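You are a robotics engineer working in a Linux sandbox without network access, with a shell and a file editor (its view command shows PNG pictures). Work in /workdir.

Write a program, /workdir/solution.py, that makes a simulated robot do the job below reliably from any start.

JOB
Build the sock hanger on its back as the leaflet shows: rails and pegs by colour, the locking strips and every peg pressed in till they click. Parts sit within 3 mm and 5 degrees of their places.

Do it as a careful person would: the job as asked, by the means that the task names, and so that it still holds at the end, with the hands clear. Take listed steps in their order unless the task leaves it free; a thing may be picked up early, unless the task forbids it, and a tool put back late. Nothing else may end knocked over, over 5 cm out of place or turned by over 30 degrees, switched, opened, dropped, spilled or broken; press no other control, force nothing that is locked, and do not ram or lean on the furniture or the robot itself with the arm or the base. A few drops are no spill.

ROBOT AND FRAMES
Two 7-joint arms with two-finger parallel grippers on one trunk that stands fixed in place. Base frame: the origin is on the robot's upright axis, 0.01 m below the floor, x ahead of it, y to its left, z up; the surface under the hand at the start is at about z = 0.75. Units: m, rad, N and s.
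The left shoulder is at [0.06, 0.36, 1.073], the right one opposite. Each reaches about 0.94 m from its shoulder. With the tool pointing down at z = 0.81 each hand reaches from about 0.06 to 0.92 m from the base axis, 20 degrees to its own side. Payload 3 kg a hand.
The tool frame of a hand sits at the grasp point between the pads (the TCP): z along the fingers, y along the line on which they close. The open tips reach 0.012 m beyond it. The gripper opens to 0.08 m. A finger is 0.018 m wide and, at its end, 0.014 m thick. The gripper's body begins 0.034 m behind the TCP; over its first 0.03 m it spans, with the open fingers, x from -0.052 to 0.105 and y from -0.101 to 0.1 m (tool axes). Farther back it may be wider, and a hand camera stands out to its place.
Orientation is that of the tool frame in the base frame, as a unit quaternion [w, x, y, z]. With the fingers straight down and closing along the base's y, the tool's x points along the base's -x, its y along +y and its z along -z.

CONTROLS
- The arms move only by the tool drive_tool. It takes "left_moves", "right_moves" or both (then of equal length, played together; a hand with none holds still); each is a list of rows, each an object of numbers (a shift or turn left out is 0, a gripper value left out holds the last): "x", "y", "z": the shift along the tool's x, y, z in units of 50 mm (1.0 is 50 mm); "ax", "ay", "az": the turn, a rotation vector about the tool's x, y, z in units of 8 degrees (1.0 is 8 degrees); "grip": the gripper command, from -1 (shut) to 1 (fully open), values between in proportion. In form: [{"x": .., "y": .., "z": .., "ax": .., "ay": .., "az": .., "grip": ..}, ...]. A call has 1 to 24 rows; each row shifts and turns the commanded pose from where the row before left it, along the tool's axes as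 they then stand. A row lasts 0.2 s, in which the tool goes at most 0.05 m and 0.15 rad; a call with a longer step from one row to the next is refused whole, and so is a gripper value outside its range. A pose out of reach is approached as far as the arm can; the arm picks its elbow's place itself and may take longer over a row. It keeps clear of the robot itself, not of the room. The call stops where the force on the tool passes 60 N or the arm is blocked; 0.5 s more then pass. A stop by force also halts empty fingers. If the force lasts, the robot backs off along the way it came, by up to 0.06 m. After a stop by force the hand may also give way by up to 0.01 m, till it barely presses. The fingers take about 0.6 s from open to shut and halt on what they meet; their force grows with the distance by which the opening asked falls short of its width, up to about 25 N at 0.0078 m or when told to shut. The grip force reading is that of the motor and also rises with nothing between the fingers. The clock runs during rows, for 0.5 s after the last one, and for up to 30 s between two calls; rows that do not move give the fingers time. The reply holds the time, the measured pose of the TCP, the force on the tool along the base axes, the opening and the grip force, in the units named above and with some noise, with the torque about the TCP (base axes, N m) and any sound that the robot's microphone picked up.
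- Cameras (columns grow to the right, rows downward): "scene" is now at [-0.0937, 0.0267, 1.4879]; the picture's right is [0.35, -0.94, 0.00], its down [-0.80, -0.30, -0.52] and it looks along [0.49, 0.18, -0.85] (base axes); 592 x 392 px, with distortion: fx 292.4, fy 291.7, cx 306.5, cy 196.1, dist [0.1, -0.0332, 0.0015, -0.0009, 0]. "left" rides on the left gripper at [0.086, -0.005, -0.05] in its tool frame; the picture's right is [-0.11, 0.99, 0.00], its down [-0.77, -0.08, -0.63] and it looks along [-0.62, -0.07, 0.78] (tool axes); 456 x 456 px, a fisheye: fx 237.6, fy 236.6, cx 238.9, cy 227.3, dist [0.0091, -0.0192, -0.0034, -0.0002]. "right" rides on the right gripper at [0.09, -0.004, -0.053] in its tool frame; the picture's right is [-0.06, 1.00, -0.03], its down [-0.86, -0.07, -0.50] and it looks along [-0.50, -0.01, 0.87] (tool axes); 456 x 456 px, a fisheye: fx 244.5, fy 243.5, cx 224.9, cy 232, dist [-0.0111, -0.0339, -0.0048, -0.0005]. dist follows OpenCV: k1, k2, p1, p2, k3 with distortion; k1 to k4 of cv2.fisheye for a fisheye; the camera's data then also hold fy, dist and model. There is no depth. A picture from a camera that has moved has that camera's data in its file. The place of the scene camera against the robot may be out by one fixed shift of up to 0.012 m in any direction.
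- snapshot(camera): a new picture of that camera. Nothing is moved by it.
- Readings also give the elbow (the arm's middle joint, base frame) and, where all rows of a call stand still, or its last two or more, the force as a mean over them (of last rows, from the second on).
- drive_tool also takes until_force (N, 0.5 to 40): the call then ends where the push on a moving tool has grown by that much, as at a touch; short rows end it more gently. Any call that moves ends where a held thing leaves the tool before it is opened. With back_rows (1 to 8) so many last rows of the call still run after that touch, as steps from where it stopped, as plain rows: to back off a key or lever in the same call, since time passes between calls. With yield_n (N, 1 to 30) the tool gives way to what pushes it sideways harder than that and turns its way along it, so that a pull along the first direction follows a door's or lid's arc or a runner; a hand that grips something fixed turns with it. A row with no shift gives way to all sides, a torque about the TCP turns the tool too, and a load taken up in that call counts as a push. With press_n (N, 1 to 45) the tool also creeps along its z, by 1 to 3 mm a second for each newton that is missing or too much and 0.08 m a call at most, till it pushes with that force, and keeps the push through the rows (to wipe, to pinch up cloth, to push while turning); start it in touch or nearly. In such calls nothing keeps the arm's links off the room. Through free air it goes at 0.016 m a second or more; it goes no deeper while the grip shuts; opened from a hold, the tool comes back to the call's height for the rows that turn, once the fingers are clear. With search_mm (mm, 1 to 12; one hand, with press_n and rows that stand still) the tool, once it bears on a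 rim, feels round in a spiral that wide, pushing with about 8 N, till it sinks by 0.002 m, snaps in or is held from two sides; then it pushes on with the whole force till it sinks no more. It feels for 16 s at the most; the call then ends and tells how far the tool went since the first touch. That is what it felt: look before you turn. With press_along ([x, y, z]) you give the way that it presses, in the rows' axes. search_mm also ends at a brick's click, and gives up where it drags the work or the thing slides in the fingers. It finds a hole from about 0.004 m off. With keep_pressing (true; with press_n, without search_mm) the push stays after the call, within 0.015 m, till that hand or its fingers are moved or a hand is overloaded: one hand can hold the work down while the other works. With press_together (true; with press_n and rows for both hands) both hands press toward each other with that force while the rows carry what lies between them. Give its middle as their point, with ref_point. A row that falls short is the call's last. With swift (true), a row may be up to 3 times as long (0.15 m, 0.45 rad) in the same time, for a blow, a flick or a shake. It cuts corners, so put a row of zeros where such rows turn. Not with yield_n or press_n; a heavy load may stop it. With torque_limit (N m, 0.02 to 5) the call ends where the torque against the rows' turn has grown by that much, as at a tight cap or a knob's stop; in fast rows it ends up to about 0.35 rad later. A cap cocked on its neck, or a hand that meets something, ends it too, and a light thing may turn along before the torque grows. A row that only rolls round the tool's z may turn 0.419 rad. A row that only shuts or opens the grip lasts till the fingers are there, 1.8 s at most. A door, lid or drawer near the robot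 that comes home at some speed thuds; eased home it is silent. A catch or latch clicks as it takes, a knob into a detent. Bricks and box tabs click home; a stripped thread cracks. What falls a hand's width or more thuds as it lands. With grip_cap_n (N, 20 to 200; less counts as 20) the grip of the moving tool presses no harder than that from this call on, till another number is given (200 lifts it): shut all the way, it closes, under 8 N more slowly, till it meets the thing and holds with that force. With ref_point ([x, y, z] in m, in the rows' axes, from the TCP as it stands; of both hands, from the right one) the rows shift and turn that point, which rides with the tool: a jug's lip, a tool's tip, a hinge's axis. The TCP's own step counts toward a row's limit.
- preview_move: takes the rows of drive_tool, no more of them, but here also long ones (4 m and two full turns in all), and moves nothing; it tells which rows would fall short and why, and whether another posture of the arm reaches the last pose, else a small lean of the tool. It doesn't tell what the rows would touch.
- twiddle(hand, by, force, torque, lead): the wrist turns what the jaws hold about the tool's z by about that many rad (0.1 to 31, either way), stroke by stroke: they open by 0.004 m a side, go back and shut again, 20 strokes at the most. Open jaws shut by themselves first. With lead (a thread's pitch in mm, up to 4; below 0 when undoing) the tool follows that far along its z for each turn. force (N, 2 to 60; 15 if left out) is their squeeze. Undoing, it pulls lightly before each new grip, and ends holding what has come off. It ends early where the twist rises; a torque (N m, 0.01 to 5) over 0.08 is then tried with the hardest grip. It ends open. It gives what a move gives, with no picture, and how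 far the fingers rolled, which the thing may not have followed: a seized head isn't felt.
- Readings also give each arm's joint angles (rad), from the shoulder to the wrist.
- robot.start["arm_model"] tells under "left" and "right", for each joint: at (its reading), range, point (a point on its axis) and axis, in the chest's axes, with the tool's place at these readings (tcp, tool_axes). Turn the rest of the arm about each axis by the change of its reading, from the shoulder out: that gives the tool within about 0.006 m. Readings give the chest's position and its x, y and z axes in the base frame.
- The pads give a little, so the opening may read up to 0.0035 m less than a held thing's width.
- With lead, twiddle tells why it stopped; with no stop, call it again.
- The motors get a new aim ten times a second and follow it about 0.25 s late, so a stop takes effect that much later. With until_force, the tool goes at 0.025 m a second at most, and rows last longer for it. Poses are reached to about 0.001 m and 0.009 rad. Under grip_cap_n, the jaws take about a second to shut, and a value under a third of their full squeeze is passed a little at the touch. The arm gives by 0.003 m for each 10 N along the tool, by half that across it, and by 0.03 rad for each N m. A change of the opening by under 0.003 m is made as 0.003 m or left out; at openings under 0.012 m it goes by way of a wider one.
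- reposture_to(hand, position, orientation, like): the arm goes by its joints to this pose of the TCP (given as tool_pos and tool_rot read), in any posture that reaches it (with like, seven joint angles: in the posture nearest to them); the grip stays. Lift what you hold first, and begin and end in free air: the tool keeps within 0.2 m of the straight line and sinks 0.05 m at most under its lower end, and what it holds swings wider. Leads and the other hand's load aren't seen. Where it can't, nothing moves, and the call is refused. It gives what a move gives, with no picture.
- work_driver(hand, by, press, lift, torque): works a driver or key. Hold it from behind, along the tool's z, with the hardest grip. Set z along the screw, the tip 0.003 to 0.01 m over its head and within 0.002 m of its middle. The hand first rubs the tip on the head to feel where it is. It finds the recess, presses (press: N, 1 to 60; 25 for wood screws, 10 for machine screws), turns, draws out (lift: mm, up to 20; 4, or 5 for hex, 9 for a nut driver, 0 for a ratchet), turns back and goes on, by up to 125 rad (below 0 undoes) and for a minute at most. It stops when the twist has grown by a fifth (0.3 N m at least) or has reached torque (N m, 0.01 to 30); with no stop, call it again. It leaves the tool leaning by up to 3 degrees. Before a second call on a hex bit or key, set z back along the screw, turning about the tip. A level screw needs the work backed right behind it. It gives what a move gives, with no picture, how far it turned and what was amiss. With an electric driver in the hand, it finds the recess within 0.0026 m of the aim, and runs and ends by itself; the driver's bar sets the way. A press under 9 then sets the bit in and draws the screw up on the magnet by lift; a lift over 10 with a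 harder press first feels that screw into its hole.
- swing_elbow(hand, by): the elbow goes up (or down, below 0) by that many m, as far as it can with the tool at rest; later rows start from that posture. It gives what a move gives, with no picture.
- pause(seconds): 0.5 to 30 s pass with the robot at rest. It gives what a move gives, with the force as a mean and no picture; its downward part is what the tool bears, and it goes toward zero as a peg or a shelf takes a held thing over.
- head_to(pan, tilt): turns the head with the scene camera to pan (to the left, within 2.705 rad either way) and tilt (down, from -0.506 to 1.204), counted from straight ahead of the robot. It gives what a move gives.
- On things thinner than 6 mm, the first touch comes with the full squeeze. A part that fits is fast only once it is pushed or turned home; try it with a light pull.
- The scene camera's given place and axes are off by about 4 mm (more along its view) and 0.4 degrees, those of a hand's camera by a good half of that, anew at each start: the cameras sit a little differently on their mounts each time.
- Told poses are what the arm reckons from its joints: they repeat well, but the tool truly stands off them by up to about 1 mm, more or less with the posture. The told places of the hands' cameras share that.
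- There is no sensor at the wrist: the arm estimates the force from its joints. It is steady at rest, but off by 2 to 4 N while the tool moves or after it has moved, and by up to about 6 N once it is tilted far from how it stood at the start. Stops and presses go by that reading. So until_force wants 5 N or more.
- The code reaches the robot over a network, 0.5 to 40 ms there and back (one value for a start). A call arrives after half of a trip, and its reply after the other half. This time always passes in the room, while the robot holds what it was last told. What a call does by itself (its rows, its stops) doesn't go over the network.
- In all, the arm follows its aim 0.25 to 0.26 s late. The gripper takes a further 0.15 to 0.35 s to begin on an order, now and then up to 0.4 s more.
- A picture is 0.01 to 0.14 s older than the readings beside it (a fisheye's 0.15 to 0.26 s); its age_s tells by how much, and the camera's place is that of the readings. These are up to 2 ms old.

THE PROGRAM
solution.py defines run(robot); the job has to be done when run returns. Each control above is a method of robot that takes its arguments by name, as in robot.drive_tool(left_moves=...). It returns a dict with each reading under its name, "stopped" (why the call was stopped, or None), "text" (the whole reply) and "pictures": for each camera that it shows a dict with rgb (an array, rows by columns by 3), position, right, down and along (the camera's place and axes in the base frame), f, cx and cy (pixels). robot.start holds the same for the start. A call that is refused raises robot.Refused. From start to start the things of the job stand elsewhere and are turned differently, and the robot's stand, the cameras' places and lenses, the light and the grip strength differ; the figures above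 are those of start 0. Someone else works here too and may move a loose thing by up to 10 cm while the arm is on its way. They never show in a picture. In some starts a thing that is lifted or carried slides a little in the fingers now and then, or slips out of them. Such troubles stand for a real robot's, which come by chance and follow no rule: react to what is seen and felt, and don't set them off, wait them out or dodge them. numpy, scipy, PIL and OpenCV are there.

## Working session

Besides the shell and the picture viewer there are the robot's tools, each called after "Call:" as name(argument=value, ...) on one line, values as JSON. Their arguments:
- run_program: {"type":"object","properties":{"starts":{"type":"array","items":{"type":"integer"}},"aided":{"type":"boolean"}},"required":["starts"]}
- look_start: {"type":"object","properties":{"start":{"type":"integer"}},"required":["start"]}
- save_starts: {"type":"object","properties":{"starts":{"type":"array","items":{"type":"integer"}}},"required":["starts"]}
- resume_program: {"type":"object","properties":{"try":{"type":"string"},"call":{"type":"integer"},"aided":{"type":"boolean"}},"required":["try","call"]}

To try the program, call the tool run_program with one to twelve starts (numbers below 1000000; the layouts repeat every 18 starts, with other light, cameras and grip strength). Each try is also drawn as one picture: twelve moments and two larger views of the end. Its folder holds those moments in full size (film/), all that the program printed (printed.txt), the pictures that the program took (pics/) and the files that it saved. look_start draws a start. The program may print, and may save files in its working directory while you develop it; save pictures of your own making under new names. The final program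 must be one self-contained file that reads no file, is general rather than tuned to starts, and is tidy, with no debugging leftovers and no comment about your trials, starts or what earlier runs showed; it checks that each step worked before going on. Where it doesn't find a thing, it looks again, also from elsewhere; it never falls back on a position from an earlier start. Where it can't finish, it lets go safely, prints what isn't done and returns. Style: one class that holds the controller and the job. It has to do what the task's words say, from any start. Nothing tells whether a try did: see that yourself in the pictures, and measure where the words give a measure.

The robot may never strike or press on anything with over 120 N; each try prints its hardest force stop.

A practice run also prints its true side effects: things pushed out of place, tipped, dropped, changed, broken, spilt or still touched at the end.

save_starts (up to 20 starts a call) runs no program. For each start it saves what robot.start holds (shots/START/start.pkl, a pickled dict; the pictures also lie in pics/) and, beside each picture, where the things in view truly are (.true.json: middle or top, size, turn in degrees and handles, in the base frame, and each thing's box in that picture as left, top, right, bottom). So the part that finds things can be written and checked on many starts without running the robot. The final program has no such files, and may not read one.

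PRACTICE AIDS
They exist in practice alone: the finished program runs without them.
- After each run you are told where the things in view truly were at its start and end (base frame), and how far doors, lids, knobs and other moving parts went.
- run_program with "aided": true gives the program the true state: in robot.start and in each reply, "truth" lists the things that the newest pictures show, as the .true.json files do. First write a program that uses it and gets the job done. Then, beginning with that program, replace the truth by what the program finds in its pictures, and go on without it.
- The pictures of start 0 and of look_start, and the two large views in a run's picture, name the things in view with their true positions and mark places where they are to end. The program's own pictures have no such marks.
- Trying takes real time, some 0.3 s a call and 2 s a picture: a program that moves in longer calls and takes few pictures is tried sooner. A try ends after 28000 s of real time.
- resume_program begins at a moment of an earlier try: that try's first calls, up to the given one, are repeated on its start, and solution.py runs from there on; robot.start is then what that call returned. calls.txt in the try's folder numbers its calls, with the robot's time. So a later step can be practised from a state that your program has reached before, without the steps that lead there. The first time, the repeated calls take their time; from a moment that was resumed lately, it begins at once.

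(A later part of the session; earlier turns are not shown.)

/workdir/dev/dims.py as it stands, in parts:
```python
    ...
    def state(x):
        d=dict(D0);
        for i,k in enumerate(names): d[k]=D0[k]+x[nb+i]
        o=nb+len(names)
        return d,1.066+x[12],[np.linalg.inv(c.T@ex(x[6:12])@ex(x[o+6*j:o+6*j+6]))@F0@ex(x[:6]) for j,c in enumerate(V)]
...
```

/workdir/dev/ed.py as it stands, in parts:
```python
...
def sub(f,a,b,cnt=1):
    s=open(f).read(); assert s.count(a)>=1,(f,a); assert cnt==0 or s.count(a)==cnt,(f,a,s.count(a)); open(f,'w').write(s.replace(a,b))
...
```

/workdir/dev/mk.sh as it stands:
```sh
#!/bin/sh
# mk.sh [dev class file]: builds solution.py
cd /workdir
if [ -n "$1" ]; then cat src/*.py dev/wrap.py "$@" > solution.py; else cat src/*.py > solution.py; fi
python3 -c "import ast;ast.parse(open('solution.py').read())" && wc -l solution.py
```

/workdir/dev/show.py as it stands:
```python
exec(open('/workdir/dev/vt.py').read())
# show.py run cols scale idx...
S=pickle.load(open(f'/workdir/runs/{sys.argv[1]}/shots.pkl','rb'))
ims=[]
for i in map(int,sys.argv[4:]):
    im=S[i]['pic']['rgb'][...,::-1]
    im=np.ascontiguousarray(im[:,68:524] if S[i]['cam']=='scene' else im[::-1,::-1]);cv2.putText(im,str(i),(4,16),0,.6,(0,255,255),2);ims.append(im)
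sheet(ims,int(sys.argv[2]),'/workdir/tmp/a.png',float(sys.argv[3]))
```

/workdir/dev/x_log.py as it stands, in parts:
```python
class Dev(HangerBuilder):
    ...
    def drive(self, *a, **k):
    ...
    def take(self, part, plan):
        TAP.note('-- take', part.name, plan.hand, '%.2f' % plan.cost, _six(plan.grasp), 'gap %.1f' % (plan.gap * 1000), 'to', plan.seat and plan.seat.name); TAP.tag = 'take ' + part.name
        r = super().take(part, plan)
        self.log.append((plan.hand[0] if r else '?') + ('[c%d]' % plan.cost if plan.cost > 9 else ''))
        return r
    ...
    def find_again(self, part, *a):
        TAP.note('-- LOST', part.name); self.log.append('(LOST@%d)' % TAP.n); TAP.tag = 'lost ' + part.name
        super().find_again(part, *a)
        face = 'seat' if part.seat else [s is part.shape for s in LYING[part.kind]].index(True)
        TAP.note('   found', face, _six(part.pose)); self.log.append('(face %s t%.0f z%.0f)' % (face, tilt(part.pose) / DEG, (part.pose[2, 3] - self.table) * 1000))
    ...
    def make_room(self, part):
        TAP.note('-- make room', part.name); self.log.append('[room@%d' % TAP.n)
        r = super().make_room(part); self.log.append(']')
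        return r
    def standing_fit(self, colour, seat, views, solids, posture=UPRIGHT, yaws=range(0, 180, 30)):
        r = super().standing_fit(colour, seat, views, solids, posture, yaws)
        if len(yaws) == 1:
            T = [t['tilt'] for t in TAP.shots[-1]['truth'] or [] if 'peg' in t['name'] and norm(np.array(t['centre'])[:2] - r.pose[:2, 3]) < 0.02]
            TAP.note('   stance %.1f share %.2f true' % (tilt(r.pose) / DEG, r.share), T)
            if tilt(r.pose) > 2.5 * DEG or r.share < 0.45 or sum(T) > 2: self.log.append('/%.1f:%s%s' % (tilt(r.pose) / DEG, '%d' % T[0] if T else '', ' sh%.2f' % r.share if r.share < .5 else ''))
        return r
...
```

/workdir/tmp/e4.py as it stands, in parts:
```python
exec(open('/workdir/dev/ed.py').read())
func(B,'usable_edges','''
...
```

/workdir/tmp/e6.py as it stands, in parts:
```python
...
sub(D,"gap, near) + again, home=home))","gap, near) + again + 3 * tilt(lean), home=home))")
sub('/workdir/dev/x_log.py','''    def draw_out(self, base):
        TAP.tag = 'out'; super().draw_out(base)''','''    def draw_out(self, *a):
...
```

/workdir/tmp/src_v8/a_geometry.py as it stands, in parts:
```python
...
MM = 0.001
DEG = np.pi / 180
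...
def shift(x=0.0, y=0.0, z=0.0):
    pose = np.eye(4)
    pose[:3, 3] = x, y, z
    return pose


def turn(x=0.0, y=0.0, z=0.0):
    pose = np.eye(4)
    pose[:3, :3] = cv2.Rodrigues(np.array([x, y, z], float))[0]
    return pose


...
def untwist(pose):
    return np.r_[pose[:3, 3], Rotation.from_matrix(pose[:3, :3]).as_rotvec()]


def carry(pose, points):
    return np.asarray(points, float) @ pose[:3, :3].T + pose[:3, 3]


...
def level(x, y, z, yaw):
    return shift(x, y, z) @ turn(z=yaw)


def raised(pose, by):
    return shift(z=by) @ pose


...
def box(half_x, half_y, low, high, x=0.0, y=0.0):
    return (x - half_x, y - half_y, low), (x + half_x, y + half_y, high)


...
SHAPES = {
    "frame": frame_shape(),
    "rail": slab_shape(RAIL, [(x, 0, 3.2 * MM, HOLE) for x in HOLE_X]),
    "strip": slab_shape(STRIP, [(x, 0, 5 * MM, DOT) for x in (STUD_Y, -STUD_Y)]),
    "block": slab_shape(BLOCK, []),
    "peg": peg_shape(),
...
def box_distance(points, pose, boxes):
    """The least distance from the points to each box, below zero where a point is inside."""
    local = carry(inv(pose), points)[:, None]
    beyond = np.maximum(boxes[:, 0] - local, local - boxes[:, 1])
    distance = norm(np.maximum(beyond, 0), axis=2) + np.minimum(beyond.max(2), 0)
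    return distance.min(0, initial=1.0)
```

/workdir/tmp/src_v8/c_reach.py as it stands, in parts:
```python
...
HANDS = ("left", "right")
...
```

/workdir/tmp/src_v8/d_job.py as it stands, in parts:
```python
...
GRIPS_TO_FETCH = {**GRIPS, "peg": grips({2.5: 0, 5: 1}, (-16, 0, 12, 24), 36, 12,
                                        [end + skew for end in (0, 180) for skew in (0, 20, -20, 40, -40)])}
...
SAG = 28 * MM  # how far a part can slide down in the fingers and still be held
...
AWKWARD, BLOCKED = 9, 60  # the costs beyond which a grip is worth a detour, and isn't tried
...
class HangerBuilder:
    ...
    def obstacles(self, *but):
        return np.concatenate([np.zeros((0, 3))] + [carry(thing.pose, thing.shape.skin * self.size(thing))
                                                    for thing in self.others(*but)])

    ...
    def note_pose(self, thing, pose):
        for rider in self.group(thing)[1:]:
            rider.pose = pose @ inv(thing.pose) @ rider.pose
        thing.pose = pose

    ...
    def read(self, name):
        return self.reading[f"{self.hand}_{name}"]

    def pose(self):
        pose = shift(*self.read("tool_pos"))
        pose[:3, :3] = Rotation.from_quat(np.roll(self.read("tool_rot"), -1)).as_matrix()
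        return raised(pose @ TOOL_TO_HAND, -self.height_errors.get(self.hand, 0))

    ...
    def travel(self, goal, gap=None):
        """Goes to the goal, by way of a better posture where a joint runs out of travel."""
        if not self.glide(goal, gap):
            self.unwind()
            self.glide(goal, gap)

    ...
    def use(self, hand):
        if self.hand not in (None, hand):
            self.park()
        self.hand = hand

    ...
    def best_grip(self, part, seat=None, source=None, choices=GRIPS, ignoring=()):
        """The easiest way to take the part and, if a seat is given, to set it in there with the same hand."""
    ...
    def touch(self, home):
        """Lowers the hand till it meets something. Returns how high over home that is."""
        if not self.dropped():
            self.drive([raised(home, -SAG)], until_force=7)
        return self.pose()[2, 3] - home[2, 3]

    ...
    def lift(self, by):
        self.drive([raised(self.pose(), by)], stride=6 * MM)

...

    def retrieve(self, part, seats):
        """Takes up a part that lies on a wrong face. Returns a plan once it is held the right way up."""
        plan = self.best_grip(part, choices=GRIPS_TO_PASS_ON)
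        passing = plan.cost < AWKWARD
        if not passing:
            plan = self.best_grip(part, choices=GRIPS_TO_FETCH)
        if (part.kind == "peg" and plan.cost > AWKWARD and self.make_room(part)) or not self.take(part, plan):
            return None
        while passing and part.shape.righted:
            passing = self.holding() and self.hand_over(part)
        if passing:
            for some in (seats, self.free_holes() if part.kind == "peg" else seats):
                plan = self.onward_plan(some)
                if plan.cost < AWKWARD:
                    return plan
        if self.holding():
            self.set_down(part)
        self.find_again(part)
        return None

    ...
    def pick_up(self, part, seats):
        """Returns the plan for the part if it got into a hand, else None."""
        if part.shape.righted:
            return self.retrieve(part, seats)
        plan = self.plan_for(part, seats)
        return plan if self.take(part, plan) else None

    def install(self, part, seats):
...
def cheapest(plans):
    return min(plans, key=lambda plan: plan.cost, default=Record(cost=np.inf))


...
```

```bash
cd /workdir && cat runs/036_start99/printed.txt | head -30; python3 dev/tr.py 036_start99 104 40; ls runs/036_start99
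```

```text
Stopped: the pink rail won't go home. Not put in: pink rail, orange strip, orange strip, blue peg, blue peg, blue peg, yellow peg, yellow peg, yellow peg, green peg, green peg, green peg, pink peg, pink peg, pink peg.
s0.949 G35  yRl. gRl(h 0 -3 p-0). bRl. pR(LOST@105)(face 0 t0 z-0)?(LOST@125)(face 0 t0 z-0)?[c26](LOST@138)(face 0 t0 z-0)?[c26](LOST@151)(face 0 t0 z-0)?[c24](LOST@164)(face 0 t0 z-0)?[c23](LOST@177)(face 0 t0 z-0)?[c24](LOST@190)(face 0 t0 z-0)?[c25](LOST@203)(face 0 t0 z-0)?[c25](LOST@216)(face 0 t0 z-0)?[c25](LOST@229)(face 0 t0 z-1)?[c23](LOST@242)(face 0 t0 z-0)?[c21](LOST@255)(face 0 t0 z0)?[c25](LOST@268)(face 0 t0 z-0)?[c27](LOST@281)(face 0 t0 z0)?[c25](LOST@294)(face 0 t0 z-1)?[c26](LOST@307)(face 0 t0 z-0)?[c22](LOST@320)(face 0 t0 z-1)?[c26](LOST@333)(face 0 t0 z-1)?[c20](LOST@346)(face 0 t0 z-0)?[c21](LOST@359)(face 0 t0 z-0)?[c24](LOST@372)(face 0 t0 z-1)?[c24](LOST@385)(face 0 t0 z-1)?[c22](LOST@398)(face 0 t0 z-0)?[c22](LOST@411)(face 0 t0 z-0)?[c23](LOST@424)(face 0 t0 z-0)?[c23](LOST@437)(face 0 t0 z-1)?[c25](LOST@450)(face 0 t0 z-0)?[c19](LOST@463)(face 0 t0 z-0)?[c22](LOST@476)(face 0 t0 z-0)?[c22](LOST@489)(face 0 t0 z0)?[c22] tilts 
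104 l 17 674.9 -19.3 816.5 y -89.0 L0.5 -0.0 F [0.4 0.0 0.7] g33.2 0.1 
105 snapshot left #34 take pink rail
 fit pink rail 1 v 1 at [674.4 -19.9 750.] -89.4 d [0. 0. 0. 0. 0. 0.] sup 0.00 share 0.00 n 167
-- LOST pink rail
106 l 21 683.7 -17.2 907.5 y 20.1 L0.4 10.5 F [0.2 0.2 0.2] g79.9 0.0 
107 snapshot left #35 lost pink rail
108 l 14 682.5 -25.0 907.8 y -31.9 L-0.0 -0.3 F [0.0 -0.8 0.9] g79.9 0.0 
109 snapshot left #36 lost pink rail
110 l 14 676.0 -29.8 908.0 y -83.5 L0.0 10.6 F [0.0 -0.6 1.1] g79.9 0.0 
111 snapshot left #37 lost pink rail
 fit white frame 4 v 3 at [519.3 -17.5 747.5] 0.8 d [-1.19 -0.15 -0.9 0.22 -0.3 -0.12] sup 0.81 share 0.91 n 1519
112 snapshot scene #38 lost pink rail
 fit pink rail 1 v 3 at [631.2 -75.1 748.4] -89.3 d [-4.85 0.25 -0.03 0.04 -0.17 0.68] sup 0.85 share 0.85 n 422
 fit pink rail 1 v 3 at [631.2 -75.2 748.4] -89.3 d [-4.85 0.25 -1.24 0.04 -0.17 0.68] sup 0.85 share 0.85 n 422
 fit pink rail 1 v 3 at [632.3 -75.2 748.] -89.3 d [-4.78 1.29 -1.56 4.8 -0.34 0.65] sup 0.95 share 0.98 n 536
 fit pink rail 1 v 3 at [632.3 -75.2 748.] -89.3 d [-3.42 1.29 -2.2 4.73 -9.36 1.03] sup 0.95 share 0.98 n 535
 fit pink rail 1 v 3 at [629.7 -75.2 748.1] -89.4 d [-6.06 -1.35 -0.58 -7.01 8.72 1.17] sup 0.90 share 0.91 n 532
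 fit pink rail 1 v 3 at [631.4 -75.9 748.4] -89.4 d [-4.06 0.44 -0. -0.06 -0.01 0.65] sup 0.25 share 0.71 n 256
 fit pink rail 1 v 3 at [631.4 -76. 748.3] -89.4 d [-4.05 0.45 -0.12 -0.06 -0.02 0.64] sup 0.25 share 0.71 n 256
 fit pink rail 1 v 3 at [632.5 -75.3 746.] -89.2 d [-4.69 1.48 -2.44 4.57 1.19 0.75] sup 0.59 share 0.94 n 337
 fit pink rail 1 v 3 at [632.5 -75.3 746.] -89.2 d [-3. 1.48 -3.04 4.51 -7.82 1.11] sup 0.59 share 0.94 n 337
 fit pink rail 1 v 3 at [632.5 -75.3 746.] -89.3 d [-6.26 1.48 -1.58 4.63 10.19 0.39] sup 0.59 share 0.94 n 337
 fit pink rail 1 v 3 at [631.4 -75.9 748.4] -89.4 d [-4.06 0.44 -0.02 -0.06 -0.01 0.65] sup 0.25 share 0.71 n 257
 fit pink rail 1 v 3 at [631.4 -76. 748.2] -89.4 d [-4.02 0.44 -0.17 -0.06 -0.02 0.64] sup 0.25 share 0.72 n 257
 fit pink rail 1 v 3 at [632.5 -75.3 746.] -89.2 d [-4.72 1.47 -2.34 4.55 1.19 0.75] sup 0.51 share 0.94 n 349
 fit pink rail 1 v 3 at [632.5 -75.3 746.] -89.2 d [-3.05 1.47 -2.95 4.49 -7.82 1.11] sup 0.51 share 0.94 n 349
 fit pink rail 1 v 3 at [632.5 -75.3 746.1] -89.3 d [-6.28 1.47 -1.47 4.6 10.19 0.39] sup 0.51 share 0.94 n 349
 fit pink rail 1 v 3 at [631.3 -75.5 748.6] -89.3 d [-4.46 0.32 0.18 0.01 0.12 0.7] sup 0.79 share 0.85 n 220
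 fit pink rail 1 v 3 at [631.3 -75.5 748.7] -89.3 d [-4.48 0.32 -0.88 0.01 0.13 0.7] sup 0.79 share 0.85 n 220
 fit pink rail 1 v 3 at [632.2 -75.4 748.7] -89.3 d [-4.57 1.23 -0.85 4.46 0.01 0.67] sup 0.86 share 0.98 n 340
 fit pink rail 1 v 3 at [632.2 -75.4 748.8] -89.3 d [-3.3 1.23 -1.45 4.38 -8.97 1.02] sup 0.86 share 0.98 n 339
 fit pink rail 1 v 3 at [630. -75.3 748.8] -89.3 d [-5.85 -0.99 -0. -5.65 8.9 1.1] sup 0.81 share 0.88 n 330
 fit pink rail 1 v 3 at [631.2 -75.1 748.4] -89.3 d [4.14 0.25 -0.03 0.04 -0.17 0.68] sup 0.85 share 0.85 n 422
 fit pink rail 1 v 3 at [631.2 -75.1 748.4] -89.3 d [4.13 0.24 -19.19 0.04 -0.16 0.68] sup 0.85 share 0.85 n 422
 fit pink rail 1 v 3 at [632.3 -75.2 748.1] -89.4 d [4.21 1.28 -19.5 4.76 -0.35 0.65] sup 0.95 share 0.97 n 540
 fit pink rail 1 v 3 at [632.3 -75.2 748.1] -89.4 d [8.27 1.28 -18.51 4.7 -9.36 1.02] sup 0.95 share 0.97 n 540
 fit pink rail 1 v 3 at [632.3 -75.2 748.1] -89.4 d [0.04 1.28 -19.84 4.8 8.67 0.27] sup 0.95 share 0.97 n 540
 fit pink rail 1 v 3 at [631.4 -75.9 748.4] -89.4 d [4.89 0.45 0.01 -0.06 -0.01 0.65] sup 0.25 share 0.71 n 256
 fit pink rail 1 v 3 at [631.4 -75.9 748.6] -89.3 d [4.87 0.45 -17.83 -0.07 -0.01 0.65] sup 0.25 share 0.71 n 256
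 fit pink rail 1 v 3 at [632.5 -75.2 746.2] -89.3 d [4.19 1.45 -20.23 4.55 1.2 0.75] sup 0.59 share 0.95 n 337
 fit pink rail 1 v 3 at [632.5 -75.2 746.2] -89.2 d [8.55 1.45 -19.22 4.49 -7.81 1.11] sup 0.60 share 0.95 n 336
 fit pink rail 1 v 3 at [632.5 -75.2 746.1] -89.3 d [-0.28 1.45 -20.55 4.61 10.2 0.39] sup 0.59 share 0.95 n 337
 fit pink rail 1 v 3 at [631.4 -75.9 748.4] -89.4 d [4.92 0.44 -0.02 -0.06 -0.01 0.65] sup 0.25 share 0.71 n 257
 fit pink rail 1 v 3 at [631.4 -75.9 748.5] -89.4 d [4.9 0.44 -17.9 -0.07 -0.01 0.65] sup 0.25 share 0.71 n 257
 fit pink rail 1 v 3 at [632.4 -75.2 746.2] -89.3 d [4.16 1.44 -20.16 4.54 1.19 0.75] sup 0.50 share 0.95 n 351
 fit pink rail 1 v 3 at [632.4 -75.2 746.2] -89.2 d [8.51 1.44 -19.14 4.47 -7.81 1.11] sup 0.50 share 0.95 n 351
 fit pink rail 1 v 3 at [632.4 -75.2 746.2] -89.3 d [-0.3 1.44 -20.46 4.59 10.19 0.39] sup 0.50 share 0.95 n 350
 fit pink rail 1 v 3 at [631.3 -75.5 748.6] -89.3 d [4.53 0.32 0.19 0.01 0.12 0.7] sup 0.79 share 0.85 n 220
 fit pink rail 1 v 3 at [631.3 -75.5 748.8] -89.3 d [4.49 0.32 -18.74 0.01 0.13 0.69] sup 0.79 share 0.85 n 220
 fit pink rail 1 v 3 at [632.2 -75.4 748.9] -89.3 d [4.39 1.21 -18.74 4.42 0.02 0.67] sup 0.85 share 0.97 n 340
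 fit pink rail 1 v 3 at [632.2 -75.4 748.9] -89.3 d [8.34 1.21 -17.72 4.36 -8.96 1.02] sup 0.85 share 0.97 n 340
 fit pink rail 1 v 3 at [632.2 -75.4 748.8] -89.3 d [0.33 1.21 -19.12 4.46 9.01 0.32] sup 0.85 share 0.97 n 340
113 l 20 640.5 -72.2 908.0 y 14.4 L-0.2 10.5 F [-0.2 -0.7 0.1] g79.9 0.0 
114 snapshot left #39 lost pink rail
115 l 14 639.4 -82.0 907.4 y -37.4 L-0.0 0.1 F [0.9 -1.3 -0.7] g79.9 0.0 
116 snapshot left #40 lost pink rail
117 l 14 632.0 -85.0 907.6 y -89.0 L0.1 10.5 F [1.2 -0.6 0.2] g79.9 0.1 
118 snapshot left #41 lost pink rail
 fit white frame 4 v 3 at [519.4 -16.9 747.7] 0.7 d [0.12 0.59 -0.68 0.3 -0.09 -0.08] sup 0.76 share 0.84 n 1541
119 snapshot scene #42 lost pink rail
 fit pink rail 1 v 3 at [631.1 -74.7 748.4] -89.4 d [-2.27 -2.88 -0. 0.04 -0.02 0.63] sup 0.90 share 0.92 n 586
 fit pink rail 1 v 3 at [631.1 -74.7 748.4] -89.4 d [-2.27 -2.88 -1.2 0.04 -0.02 0.63] sup 0.90 share 0.92 n 586
 fit pink rail 1 v 3 at [631.2 -74.7 748.4] -89.4 d [-2.27 -2.84 -1.21 0.22 -0.03 0.62] sup 0.89 share 0.91 n 586
 fit pink rail 1 v 3 at [631.2 -74.7 748.4] -89.4 d [-0.99 -2.84 -1.46 0.19 -9.01 0.64] sup 0.89 share 0.91 n 586
 fit pink rail 1 v 3 at [631.2 -74.7 748.4] -89.4 d [-3.49 -2.84 -0.76 0.26 8.96 0.6] sup 0.89 share 0.91 n 586
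 fit pink rail 1 v 3 at [631. -76. 746.9] -89.4 d [-1.02 -2.97 -1.53 0.1 -0.04 0.63] sup 0.47 share 0.71 n 370
 fit pink rail 1 v 3 at [631.1 -75.9 746.5] -89.4 d [-1.07 -2.88 -1.89 0.11 -0.02 0.64] sup 0.47 share 0.71 n 370
 fit pink rail 1 v 3 at [634.9 -75.6 747.6] -89.4 d [-1.41 0.93 -0.79 15.64 -0.23 0.58] sup 0.43 share 0.75 n 400
 fit pink rail 1 v 3 at [634.7 -75.6 748.3] -89.4 d [-0.07 0.74 -0.23 15.64 -9.02 1.85] sup 0.41 share 0.78 n 400
 fit pink rail 1 v 3 at [634.8 -75.7 748.2] -89.5 d [-2.62 0.78 0.08 15.73 8.54 -0.69] sup 0.43 share 0.78 n 400
 fit pink rail 1 v 3 at [631. -76. 746.9] -89.4 d [-1.02 -2.97 -1.53 0.11 -0.03 0.63] sup 0.31 share 0.71 n 396
 fit pink rail 1 v 3 at [631.1 -75.9 746.5] -89.4 d [-1.07 -2.88 -1.89 0.11 -0.02 0.64] sup 0.34 share 0.71 n 395
 fit pink rail 1 v 3 at [631.7 -75.6 746.5] -89.4 d [-1.37 -2.35 -1.85 1.53 -0.18 0.58] sup 0.45 share 0.83 n 270
 fit pink rail 1 v 3 at [631.6 -75.6 746.5] -89.4 d [0.2 -2.39 -2.02 1.42 -9.08 0.71] sup 0.46 share 0.87 n 264
 fit pink rail 1 v 3 at [631.7 -75.6 746.5] -89.4 d [-2.94 -2.32 -1.55 1.53 8.79 0.45] sup 0.46 share 0.83 n 270
 fit pink rail 1 v 3 at [631.1 -74.8 748.6] -89.4 d [-2.24 -2.88 0.19 -0.02 0.03 0.65] sup 0.86 share 0.91 n 370
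 fit pink rail 1 v 3 at [631.1 -74.8 748.6] -89.4 d [-2.24 -2.89 -0.98 -0.03 0.04 0.65] sup 0.85 share 0.91 n 370
 fit pink rail 1 v 3 at [631.1 -74.8 748.6] -89.3 d [-2.23 -2.93 -0.96 -0.19 0.08 0.66] sup 0.86 share 0.91 n 370
 fit pink rail 1 v 3 at [631.1 -74.8 748.6] -89.3 d [-0.99 -2.92 -1.21 -0.23 -8.91 0.65] sup 0.86 share 0.91 n 370
 fit pink rail 1 v 3 at [631.1 -74.8 748.6] -89.3 d [-3.43 -2.93 -0.52 -0.15 9.06 0.67] sup 0.86 share 0.91 n 370
 fit pink rail 1 v 3 at [631.1 -74.7 748.4] -89.4 d [3.73 3.12 -0. 0.04 -0.02 0.63] sup 0.90 share 0.92 n 586
 fit pink rail 1 v 3 at [631.1 -74.7 748.4] -89.4 d [3.73 3.11 -19.18 0.03 -0.01 0.63] sup 0.90 share 0.92 n 586
 fit pink rail 1 v 3 at [631.1 -74.7 748.4] -89.4 d [3.73 3.14 -19.18 0.18 -0.02 0.62] sup 0.90 share 0.92 n 586
 fit pink rail 1 v 3 at [631.1 -74.7 748.4] -89.4 d [7.75 3.14 -18.28 0.13 -9.01 0.64] sup 0.90 share 0.92 n 586
 fit pink rail 1 v 3 at [631.1 -74.7 748.4] -89.4 d [-0.38 3.14 -19.45 0.23 8.96 0.6] sup 0.90 share 0.92 n 586
 fit pink rail 1 v 3 at [631. -76. 746.9] -89.4 d [4.97 3.03 -1.54 0.1 -0.03 0.63] sup 0.47 share 0.71 n 370
 fit pink rail 1 v 3 at [631.1 -75.9 746.6] -89.4 d [4.93 3.1 -19.83 0.1 -0.02 0.64] sup 0.47 share 0.71 n 370
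 fit pink rail 1 v 3 at [634.5 -75.7 749.1] -89.4 d [4.68 6.51 -17.3 15.85 -0.03 0.63] sup 0.36 share 0.90 n 351
 fit pink rail 1 v 3 at [634.5 -75.7 749.1] -89.4 d [8.58 6.51 -16.3 15.76 -8.92 1.88] sup 0.36 share 0.91 n 343
 fit pink rail 1 v 3 at [634.5 -75.7 749.1] -89.4 d [0.67 6.51 -17.74 15.87 8.91 -0.62] sup 0.36 share 0.91 n 343
 fit pink rail 1 v 3 at [631. -76. 746.9] -89.4 d [4.97 3.03 -1.53 0.1 -0.03 0.63] sup 0.31 share 0.71 n 396
 fit pink rail 1 v 3 at [631.1 -75.9 746.6] -89.4 d [4.92 3.1 -19.83 0.11 -0.02 0.64] sup 0.33 share 0.71 n 396
 fit pink rail 1 v 3 at [631.6 -75.8 746.6] -89.4 d [4.77 3.62 -19.82 2.06 -0.08 0.62] sup 0.45 share 0.78 n 350
 fit pink rail 1 v 3 at [634.8 -75.6 748.] -89.2 d [8.67 6.81 -17.3 15.56 -8.39 1.99] sup 0.39 share 0.74 n 396
 fit pink rail 1 v 3 at [634.8 -75.6 748.1] -89.3 d [0.48 6.78 -18.66 15.65 9.01 -0.57] sup 0.42 share 0.74 n 396
 fit pink rail 1 v 3 at [631.1 -74.8 748.6] -89.4 d [3.76 3.12 0.2 -0.03 0.03 0.65] sup 0.86 share 0.91 n 370
 fit pink rail 1 v 3 at [631.1 -74.8 748.7] -89.3 d [3.75 3.1 -18.93 -0.03 0.04 0.65] sup 0.85 share 0.91 n 370
 fit pink rail 1 v 3 at [631.1 -74.8 748.7] -89.3 d [3.76 3.06 -18.93 -0.2 0.07 0.66] sup 0.86 share 0.91 n 370
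 fit pink rail 1 v 3 at [631.1 -74.8 748.7] -89.3 d [7.74 3.06 -18.02 -0.25 -8.91 0.65] sup 0.86 share 0.91 n 370
 fit pink rail 1 v 3 at [631.1 -74.8 748.7] -89.3 d [-0.32 3.07 -19.2 -0.14 9.05 0.67] sup 0.86 share 0.91 n 370
 found 0 [631.12 -74.73 748.39 0.01 -0.04 -89.37]
-- take pink rail left 26.60 [-15. 0. 14.85 0. 0. 0.] gap 33.2 to white frame 0 -0.108
120 l 8 631.1 -60.0 812.4 y -89.4 L-0.2 -0.3 F [1.0 -0.3 0.6] g32.1 0.1 
121 snapshot left #43 take pink rail
 fit pink rail 1 v 1 at [631.3 -74.4 748.1] -89.3 d [-0.36 0.15 -0.24 -0.01 -0.18 0.09] sup 0.89 share 1.00 n 169
122 l 2 630.0 -58.7 800.2 y -89.5 L0.5 -0.0 F [-0.4 -0.1 0.6] g32.1 0.1 
123 l 1 uf12 631.7 -58.7 782.4 y -89.4 L0.0 -0.0 F [0.9 -1.4 0.6] g32.1 0.0 STOP 
124 l 1 631.4 -58.9 782.0 y -89.4 L0.1 0.1 F [0.1 -1.1 0.2] g32.1 0.1 
125 l 5 630.7 -59.0 832.1 y -89.4 L0.0 -0.0 F [-0.4 -1.1 -1.8] g32.1 0.1 
-- LOST pink rail
126 l 20 641.7 -71.6 907.5 y 15.0 L-0.1 10.7 F [0.4 -0.5 0.4] g79.9 0.1 
127 snapshot left #44 lost pink rail
128 l 14 638.8 -81.0 908.2 y -37.6 L-0.0 -0.3 F [0.4 -1.1 0.7] g79.9 0.0 
129 snapshot left #45 lost pink rail
130 l 14 631.9 -83.7 907.4 y -88.9 L0.0 10.6 F [-0.6 -1.1 0.7] g79.9 0.1 
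131 snapshot left #46 lost pink rail
 fit white frame 4 v 3 at [520.6 -17.6 747.6] 0.8 d [1.26 -0.71 -0.76 0.28 -0.1 0.07] sup 0.75 share 0.85 n 1558
132 snapshot scene #47 lost pink rail
 fit pink rail 1 v 3 at [631.1 -74.6 748.4] -89.3 d [-2.35 -2.92 -0.03 -0.03 0.02 0.67] sup 0.80 share 0.81 n 586
 fit pink rail 1 v 3 at [631.1 -74.6 748.4] -89.3 d [-2.35 -2.91 -1.24 -0.03 0.02 0.67] sup 0.80 share 0.81 n 586
 fit pink rail 1 v 3 at [631. -74.7 748.4] -89.3 d [-2.35 -2.97 -1.23 -0.3 0.03 0.67] sup 0.80 share 0.81 n 586
 fit pink rail 1 v 3 at [631. -74.6 748.4] -89.3 d [-1.07 -2.96 -1.5 -0.3 -8.96 0.65] sup 0.80 share 0.81 n 586
 fit pink rail 1 v 3 at [631. -74.7 748.4] -89.3 d [-3.58 -2.97 -0.77 -0.26 9.02 0.69] sup 0.80 share 0.81 n 586
 fit pink rail 1 v 3 at [631. -75.8 746.9] -89.4 d [-1.2 -3.02 -1.46 0.05 -0.01 0.62] sup 0.43 share 0.71 n 370
 fit pink rail 1 v 3 at [631.1 -75.8 746.6] -89.4 d [-1.22 -2.95 -1.76 0.06 0.01 0.63] sup 0.47 share 0.72 n 370
 fit pink rail 1 v 3 at [634.5 -75.4 748.9] -89.3 d [-1.6 0.53 0.47 15.8 0.11 0.65] sup 0.34 share 0.91 n 338
 fit pink rail 1 v 3 at [634.5 -75.4 748.9] -89.3 d [-0.41 0.53 0.31 15.72 -8.82 1.89] sup 0.35 share 0.91 n 338
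 fit pink rail 1 v 3 at [634.5 -75.4 748.9] -89.4 d [-2.75 0.53 0.83 15.82 9.04 -0.6] sup 0.34 share 0.91 n 338
 fit pink rail 1 v 3 at [631. -75.8 746.9] -89.4 d [-1.19 -3.02 -1.45 0.05 -0.01 0.62] sup 0.29 share 0.71 n 395
 fit pink rail 1 v 3 at [631. -75.8 746.6] -89.4 d [-1.22 -2.95 -1.75 0.06 0.01 0.63] sup 0.32 share 0.72 n 395
 fit pink rail 1 v 3 at [634.5 -75.4 748.9] -89.4 d [-1.58 0.52 0.52 15.8 0.08 0.64] sup 0.29 share 0.91 n 349
 fit pink rail 1 v 3 at [634.5 -75.4 748.9] -89.3 d [-0.39 0.52 0.36 15.72 -8.85 1.89] sup 0.29 share 0.91 n 349
 fit pink rail 1 v 3 at [634.5 -75.4 748.9] -89.4 d [-2.71 0.51 0.88 15.81 9.01 -0.6] sup 0.29 share 0.91 n 349
 fit pink rail 1 v 3 at [631.1 -74.7 748.7] -89.3 d [-2.3 -2.94 0.28 -0.09 0.02 0.67] sup 0.75 share 0.81 n 370
 fit pink rail 1 v 3 at [631. -74.7 748.7] -89.3 d [-2.3 -2.95 -0.88 -0.1 0.03 0.67] sup 0.75 share 0.81 n 370
 fit pink rail 1 v 3 at [630.9 -74.7 748.7] -89.3 d [-2.29 -3.11 -0.85 -0.81 0.07 0.67] sup 0.75 share 0.81 n 370
 fit pink rail 1 v 3 at [630.9 -74.7 748.7] -89.3 d [-1.06 -3.11 -1.11 -0.85 -8.91 0.61] sup 0.75 share 0.81 n 370
 fit pink rail 1 v 3 at [630.9 -74.7 748.7] -89.3 d [-3.46 -3.11 -0.4 -0.76 9.04 0.73] sup 0.75 share 0.81 n 370
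 fit pink rail 1 v 3 at [631.1 -74.6 748.4] -89.3 d [3.65 3.08 -0.03 -0.03 0.02 0.67] sup 0.80 share 0.81 n 586
 fit pink rail 1 v 3 at [631.1 -74.6 748.4] -89.3 d [3.64 3.08 -19.21 -0.03 0.02 0.67] sup 0.81 share 0.81 n 586
 fit pink rail 1 v 3 at [631. -74.6 748.4] -89.3 d [3.65 3.01 -19.2 -0.35 0.04 0.67] sup 0.80 share 0.81 n 586
 fit pink rail 1 v 3 at [631. -74.6 748.4] -89.3 d [7.67 3.01 -18.31 -0.4 -8.95 0.64] sup 0.80 share 0.81 n 586
 fit pink rail 1 v 3 at [631. -74.6 748.4] -89.3 d [-0.47 3.01 -19.45 -0.29 9.02 0.69] sup 0.80 share 0.81 n 586
 fit pink rail 1 v 3 at [631. -75.8 746.9] -89.4 d [4.8 2.98 -1.45 0.05 -0.01 0.62] sup 0.43 share 0.71 n 370
 fit pink rail 1 v 3 at [631. -75.8 746.7] -89.4 d [4.77 3.04 -19.7 0.05 0.01 0.63] sup 0.46 share 0.71 n 370
 fit pink rail 1 v 3 at [634.5 -75.4 749.] -89.4 d [4.39 6.5 -17.43 15.78 0.09 0.64] sup 0.34 share 0.91 n 338
 fit pink rail 1 v 3 at [634.5 -75.4 749.] -89.3 d [8.31 6.5 -16.43 15.7 -8.84 1.89] sup 0.35 share 0.91 n 338
 fit pink rail 1 v 3 at [634.5 -75.4 749.] -89.4 d [0.37 6.49 -17.79 15.8 9.02 -0.6] sup 0.34 share 0.91 n 338
 fit pink rail 1 v 3 at [631. -75.8 746.9] -89.4 d [4.8 2.97 -1.45 0.05 -0.01 0.62] sup 0.29 share 0.71 n 395
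 fit pink rail 1 v 3 at [631. -75.8 746.7] -89.4 d [4.77 3.04 -19.7 0.05 0.01 0.63] sup 0.31 share 0.71 n 395
 fit pink rail 1 v 3 at [634.5 -75.4 749.] -89.4 d [4.42 6.48 -17.38 15.77 0.06 0.64] sup 0.29 share 0.91 n 350
 fit pink rail 1 v 3 at [634.5 -75.4 749.] -89.4 d [8.33 6.49 -16.39 15.69 -8.86 1.88] sup 0.29 share 0.91 n 349
 fit pink rail 1 v 3 at [634.5 -75.4 749.] -89.4 d [0.41 6.48 -17.75 15.79 9. -0.61] sup 0.29 share 0.91 n 349
 fit pink rail 1 v 3 at [631.1 -74.7 748.7] -89.3 d [3.7 3.06 0.28 -0.1 0.02 0.67] sup 0.75 share 0.81 n 370
 fit pink rail 1 v 3 at [631. -74.7 748.8] -89.3 d [3.69 3.04 -18.83 -0.1 0.03 0.67] sup 0.75 share 0.81 n 370
 fit pink rail 1 v 3 at [630.9 -74.7 748.8] -89.3 d [3.7 2.88 -18.81 -0.82 0.06 0.67] sup 0.75 share 0.81 n 370
 fit pink rail 1 v 3 at [630.9 -74.7 748.8] -89.3 d [7.67 2.88 -17.91 -0.88 -8.92 0.61] sup 0.75 share 0.81 n 370
 fit pink rail 1 v 3 at [630.9 -74.7 748.8] -89.3 d [-0.35 2.88 -19.08 -0.78 9.04 0.73] sup 0.75 share 0.81 n 370
 found 0 [631.08 -74.65 748.36 -0.01 0.04 -89.33]
-- take pink rail left 26.64 [-15. 0. 14.85 0. 0. 0.] gap 33.2 to white frame 0 -0.108
133 l 8 630.9 -59.5 812.8 y -89.5 L-0.0 -0.2 F [0.6 -1.6 1.1] g33.2 0.0 
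134 snapshot left #48 take pink rail
 fit pink rail 1 v 1 at [630.9 -74.6 748.4] -89.4 d [-0.09 -0.16 0.07 0. -0.14 -0.05] sup 0.76 share 0.95 n 169
135 l 2 630.2 -60.3 800.7 y -89.6 L-0.1 -0.1 F [0.8 -1.1 0.3] g33.2 0.0 
136 l 1 uf12 631.3 -58.6 781.8 y -89.6 L-0.2 -0.1 F [-1.3 -0.2 2.1] g33.2 0.4 STOP 
137 l 1 631.5 -59.1 781.8 y -89.6 L-0.1 -0.1 F [-0.9 -0.7 0.8] g33.2 0.1 
138 l 5 630.7 -58.9 831.7 y -89.5 L-0.1 -0.1 F [0.3 -0.2 -1.2] g33.2 0.2 
-- LOST pink rail
139 l 20 641.0 -72.4 907.8 y 15.2 L0.0 10.4 F [-0.1 0.0 0.0] g79.7 0.0 
140 snapshot left #49 lost pink rail
141 l 14 638.7 -80.4 908.1 y -37.4 L-0.0 -0.0 F [0.1 -0.3 -1.7] g79.7 0.1 
142 snapshot left #50 lost pink rail
143 l 14 630.8 -85.1 907.2 y -89.2 L0.1 10.7 F [0.8 -1.2 0.3] g79.7 0.0 
calls.txt
film
film.png
pics
printed.txt
shots.pkl
solution.py
state.pkl
trace.txt
```

```bash
cd /workdir && ls dev && grep -l "state.pkl" dev/x_*.py | head; cat dev/ed.py; cat dev/x_fault.py dev/mkf.sh
```

```text
base.py
dims.py
ed.py
ex1.py
ex2.py
ex3.py
gs.py
hs.py
lost.py
mk.sh
mkf.sh
shapefit.py
sheet.py
show.py
shows.py
sw.py
tr.py
tr.sh
util.py
vt.py
wrap.py
x_fault.py
x_first.py
x_log.py
x_probe.py
x_survey.py
import re
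A,B,C,D='/workdir/src/a_geometry.py','/workdir/src/b_vision.py','/workdir/src/c_reach.py','/workdir/src/d_job.py'
def sub(f,a,b,cnt=1):
    s=open(f).read(); assert s.count(a)>=1,(f,a); assert cnt==0 or s.count(a)==cnt,(f,a,s.count(a)); open(f,'w').write(s.replace(a,b))
def method(name,new,f=D,indent='    '):
    s=open(f).read()
    m=re.search(r'^%sdef %s\(.*?\n(?=\n+(?:%s)?\S|\Z)'%(indent,name,indent),s,re.S|re.M); assert m,name
    open(f,'w').write(s[:m.start()]+new.lstrip('\n')+s[m.end():] if new else s[:m.start()]+s[m.end():].lstrip('\n'))
def func(f,name,new): method(name,new,f,'')


_Logged = Dev


class Dev(_Logged):
    """Lets go of parts on the way, to try the recovery."""
    KINDS, CHANCE, MOST = @KINDS@, @CHANCE@, @MOST@
    STEPS = @STEPS@
    def build(self):
        self.rng = np.random.default_rng(int(np.asarray(self.reading['pictures']['scene']['rgb']).sum()) + @SEED@)
        self.fuse, self.drops = None, 0
        super().build()
    def find_seats(self, views):
        super().find_seats(views)
        self.steps = self.steps[:self.STEPS]
    def install(self, part, seats):
        self.fuse = None
        if seats[0].colour == part.colour and part.kind in self.KINDS and self.rng.random() < self.CHANCE and self.drops < self.MOST:
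            self.fuse = self.rng.uniform(0.0, 1.25)
        super().install(part, seats)
    def find_again(self, part):
        self.lost = getattr(self, 'lost', []) + [part.name]
        if self.lost.count(part.name) > 7: raise Stuck('too many looks')
        super().find_again(part)
    def drive(self, way=(), gap=None, *a, **k):
        if self.load and self.fuse is not None and len(way) > 3:
            n = min(len(way), 1 + int(self.fuse * (len(way) - 2)))
            self.fuse, self.drops = None, self.drops + 1
            way = list(way[:n])
            if self.load.kind != 'peg' and self.rng.random() < 0.4:
                way[-1] = raised(way[-1], 0.05) @ turn(x=self.rng.choice([-1, 1]) * 50 * DEG)
                way.insert(-1, raised(way[-2] if n > 1 else self.pose(), 0.05))
            super().drive(way, gap, *a, **k)
            super().drive(gap=self.width(self.load) + 4 * MM)
            super().drive(gap=0.0)
            self.log.append('<DROP@%d>' % TAP.n); TAP.note('<DROP>')
            return 'the held thing left the tool'
        return super().drive(way, gap, *a, **k)
#!/bin/sh
# mkf.sh kinds chance most steps seed
cd /workdir
sed "s/@KINDS@/'$1'/; s/@CHANCE@/$2/; s/@MOST@/$3/; s/@STEPS@/$4/; s/@SEED@/${5:-0}/" dev/x_fault.py > tmp/x_fault.py
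sh dev/mk.sh dev/x_log.py tmp/x_fault.py
```

```bash
cd /workdir && python3 dev/show.py 036_start99 3 0.9 39 40 43
```

```text
(no output)
```

View /workdir/tmp/a.png

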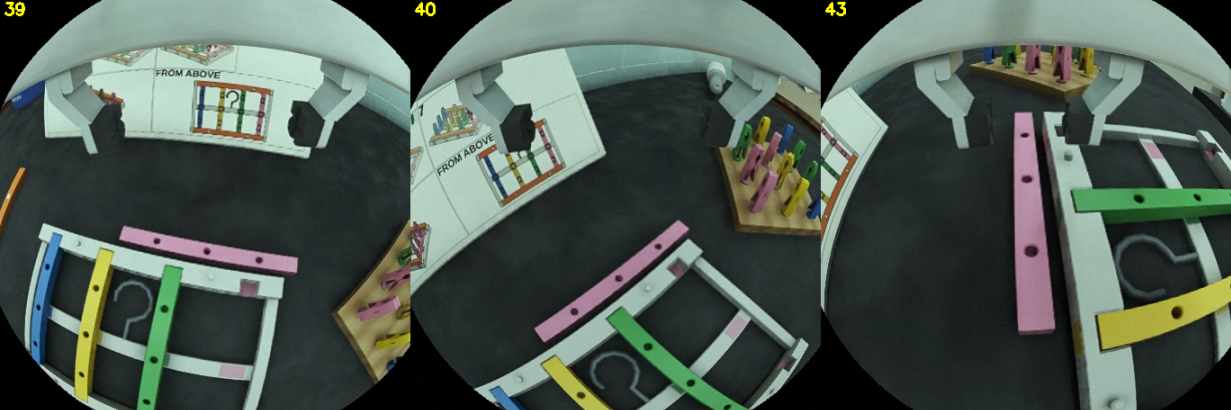

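```bash
cd /workdir && cat > tmp/e1.py <<'EOF'
exec(open('/workdir/dev/ed.py').read())
sub(D,'''    def retrieve(self, part, seats):''','''    def draw_clear(self, part, cost):
        """Slides a part on the table, with the shut fingertips on its top, to where a grip costs less than now.

        Tells whether there was such a place.
        """
        if part.seat or cost < AWKWARD or carry(part.pose, part.shape.skin)[:, 2].max() > self.table + 25 * MM:
            return False
        (length, width, height), points = part.shape.size * self.scale, self.obstacles(part)
        points, plans = points[norm(points - part.pose[:3, 3], axis=1) < 0.28], []
        column = np.array([box(length / 2, width / 2, -height, 0.1)])
        for angle, distance in product(range(0, 360, 45), (20, 40)):
            way = [part.pose @ turn(z=angle * DEG) @ shift(s * MM) @ turn(z=-angle * DEG) for s in range(0, distance + 1, 5)]
            rooms = [box_distance(points, place, column)[0] for place in way]
            if min(rooms) > min(rooms[0], 0) - 0.5 * MM:
                after = self.best_grip(part, source=way[-1], choices=GRIPS_TO_FETCH).cost + distance / 20
                for hand, y, yaw in product(HANDS, (0, 4, -4), range(0, 360, 90)):
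                    top = level(0, y * MM, height + 12 * MM, yaw * DEG)
                    strain = max(self.strain(hand, place @ top, 0.0, points) for place in (way[0], way[-1]))
                    plans.append(Record(cost=after + strain + abs(y) / 4 + (hand != self.hand), hand=hand, top=top, end=way[-1]))
        plan = cheapest(plans)
        if plan.cost > min(cost, BLOCKED) - AWKWARD / 3:
            return False
        self.use(plan.hand)
        self.travel(raised(part.pose @ plan.top, SAG), 0.0)
        self.touch(part.pose @ plan.top)
        self.drive([plan.end @ inv(part.pose) @ self.pose()], stride=4 * MM, press_n=8)
        self.lift(SAG)
        part.pose = plan.end
        self.find_again(part)
        return True

    def retrieve(self, part, seats):''')
sub(D,'''        if (part.kind == "peg" and plan.cost > AWKWARD and self.make_room(part)) or not self.take(part, plan):
            return None
''','''        if part.kind == "peg" and plan.cost > AWKWARD and self.make_room(part):
            return None
        if self.draw_clear(part, plan.cost) or not self.take(part, plan):
            return None
''')
sub(D,'''        return plan if self.take(part, plan) else None
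''','''        return plan if not self.draw_clear(part, plan.cost) and self.take(part, plan) else None
''')
EOF
python3 tmp/e1.py
python3 - <<'EOF'
f='/workdir/dev/x_log.py'
s=open(f).read()
s=s.replace('''    def standing_fit(self''','''    def draw_clear(self, part, cost):
        n, p = TAP.n, part.pose
        r = super().draw_clear(part, cost)
        if r: self.log.append('(DRAG@%d c%d %s)' % (n, min(cost, 999), np.round(untwist(inv(p) @ part.pose)[[0, 1, 5]] / (MM, MM, DEG))))
        return r
    def standing_fit(self''')
open(f,'w').write(s)
EOF
cat > tmp/x_res.py <<'EOF'


_Logged = Dev


class Dev(_Logged):
    def survey(self):
        st = _pickle.load(open('/workdir/runs/036_start99/state.pkl', 'rb'))
        for k in ('reading', 'log', 'ref', 'seen'): st.pop(k)
        vars(self).update(st)
        for t in self.things: t.shape = SHAPES[t.kind]
        self.hand, self.load = 'left', None
        self.note_pose(self.frame, level(0.5194, -0.0169, self.table, 0.7 * DEG))
        self.rails[3].pose = level(0.6311, -0.0747, self.table, -89.4 * DEG)
        self.steps = self.steps[:1]
EOF
sh dev/mk.sh dev/x_log.py tmp/x_res.py
```

```text
1813 solution.py
```

Call:
resume_program(try="036_start99", call=118, aided=true)

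```text
start 99: the program ran to its end; ended at 373 s after 34 calls; force stops 0; side effects: none; picture: runs/037_start99/film.png
truly, at the start (base frame, m): hanger frame middle [0.519, -0.018, 0.761], turned -90.0 degrees; blue rail middle [0.484, 0.348, 0.755], turned 116.0 degrees; yellow rail middle [0.63, 0.428, 0.755], turned 93.0 degrees; green rail middle [0.546, 0.185, 0.755], turned 97.0 degrees; pink rail middle [0.674, -0.019, 0.755], turned -180.0 degrees; blue swivel peg middle [0.683, -0.347, 0.789], turned -14.0 degrees; blue swivel peg middle [0.51, -0.314, 0.789], turned -152.0 degrees; blue swivel peg middle [0.607, -0.418, 0.789], turned 17.0 degrees; yellow swivel peg middle [0.645, -0.382, 0.789], turned -132.0 degrees; yellow swivel peg middle [0.581, -0.313, 0.789], turned -94.0 degrees; yellow swivel peg middle [0.548, -0.279, 0.789], turned 22.0 degrees; green swivel peg middle [0.543, -0.349, 0.789], turned -110.0 degrees; green swivel peg middle [0.575, -0.383, 0.789], turned -26.0 degrees; green swivel peg middle [0.651, -0.312, 0.789], turned -51.0 degrees; pink swivel peg middle [0.586, -0.243, 0.789], turned -146.0 degrees; pink swivel peg middle [0.619, -0.278, 0.789], turned -44.0 degrees
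truly, at the end (base frame, m): hanger frame middle [0.519, -0.017, 0.761], turned -89.0 degrees; blue rail middle [0.518, 0.085, 0.762], turned 91.0 degrees; yellow rail middle [0.519, 0.017, 0.762], turned 91.0 degrees; green rail middle [0.52, -0.051, 0.762], turned 91.0 degrees; pink rail middle [0.52, -0.119, 0.762], turned -89.0 degrees; blue swivel peg middle [0.683, -0.347, 0.789], turned -14.0 degrees; blue swivel peg middle [0.51, -0.314, 0.789], turned -152.0 degrees; blue swivel peg middle [0.607, -0.418, 0.789], turned 17.0 degrees; yellow swivel peg middle [0.645, -0.382, 0.789], turned -132.0 degrees; yellow swivel peg middle [0.581, -0.313, 0.789], turned -94.0 degrees; yellow swivel peg middle [0.548, -0.279, 0.789], turned 22.0 degrees; green swivel peg middle [0.543, -0.349, 0.789], turned -110.0 degrees; green swivel peg middle [0.575, -0.383, 0.789], turned -26.0 degrees; green swivel peg middle [0.651, -0.312, 0.789], turned -51.0 degrees; pink swivel peg middle [0.586, -0.243, 0.789], turned -146.0 degrees; pink swivel peg middle [0.619, -0.278, 0.789], turned -44.0 degrees
The sock hanger is built.
s0.949 G38  bR yR gR pRw(LOST@4)(face 0 t0 z0)(DRAG@0 c26 [ 2. 20.  0.])l. tilts
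```

```bash
cd /workdir && python3 dev/tr.py 037_start99 1 16 | grep -v "^ fit"; grep -E "^[0-9]+ (drive|snap)" runs/037_start99/trace.txt | head -16 | grep -o " t [0-9.]*"|tr '\n' ' '
```

```text
1 l 19 631.1 -74.5 800.6 y 0.5 L-0.1 0.1 F [-0.1 -1.2 0.0] g0.0 37.4 
2 l 2 uf7 632.1 -75.7 774.1 y 0.5 L0.0 0.1 F [-0.6 -1.9 1.2] g0.0 37.8 STOP 
3 l 5 {'press_n': 8} 651.5 -76.3 773.9 y 0.5 L-0.2 0.0 F [-1.8 -0.1 7.3] g0.0 38.1 
4 l 5 651.0 -74.2 797.1 y 0.5 L0.0 0.2 F [1.6 -1.6 -1.3] g0.0 38.1 
-- LOST pink rail
5 l 10 659.4 -71.7 908.7 y 15.6 L-0.1 10.0 F [0.5 0.0 0.4] g79.9 0.0 
6 snapshot left #0 lost pink rail
7 l 13 660.0 -80.8 907.1 y -36.4 L-0.1 0.2 F [-1.2 -1.7 0.8] g79.9 0.0 
8 snapshot left #1 lost pink rail
9 l 14 651.7 -84.8 907.8 y -88.1 L-0.2 10.2 F [0.9 -0.9 0.2] g79.9 0.1 
10 snapshot left #2 lost pink rail
11 snapshot scene #3 lost pink rail
 found 0 [650.95 -76.77 748.52 0.23 -0.36 -89.38]
-- take pink rail left 1.81 [0. 0. 17.22 0. 0. 0.] gap 33.2 to white frame 0 -0.108
12 l 8 650.6 -76.2 815.5 y -89.4 L0.5 -0.2 F [0.3 -0.7 -1.3] g32.1 0.0 
13 snapshot left #4 take pink rail
14 l 2 650.1 -75.9 803.3 y -89.4 L0.4 -0.1 F [-0.8 -0.4 -0.3] g32.1 0.1 
15 l 1 uf12 651.0 -76.6 764.7 y -89.4 L0.4 -0.1 F [-0.6 0.2 1.3] g32.1 0.0 
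16 l 1 {'grip_cap_n': 36} 651.1 -76.6 764.7 y -89.4 L0.4 -0.1 F [-0.5 0.1 1.1] g14.3 34.5 
 t 297.0  t 299.0  t 300.6  t 302.1  t 304.6  t 307.8  t 311.2  t 341.7  t 342.7  t 344.8  t 346.5 
```

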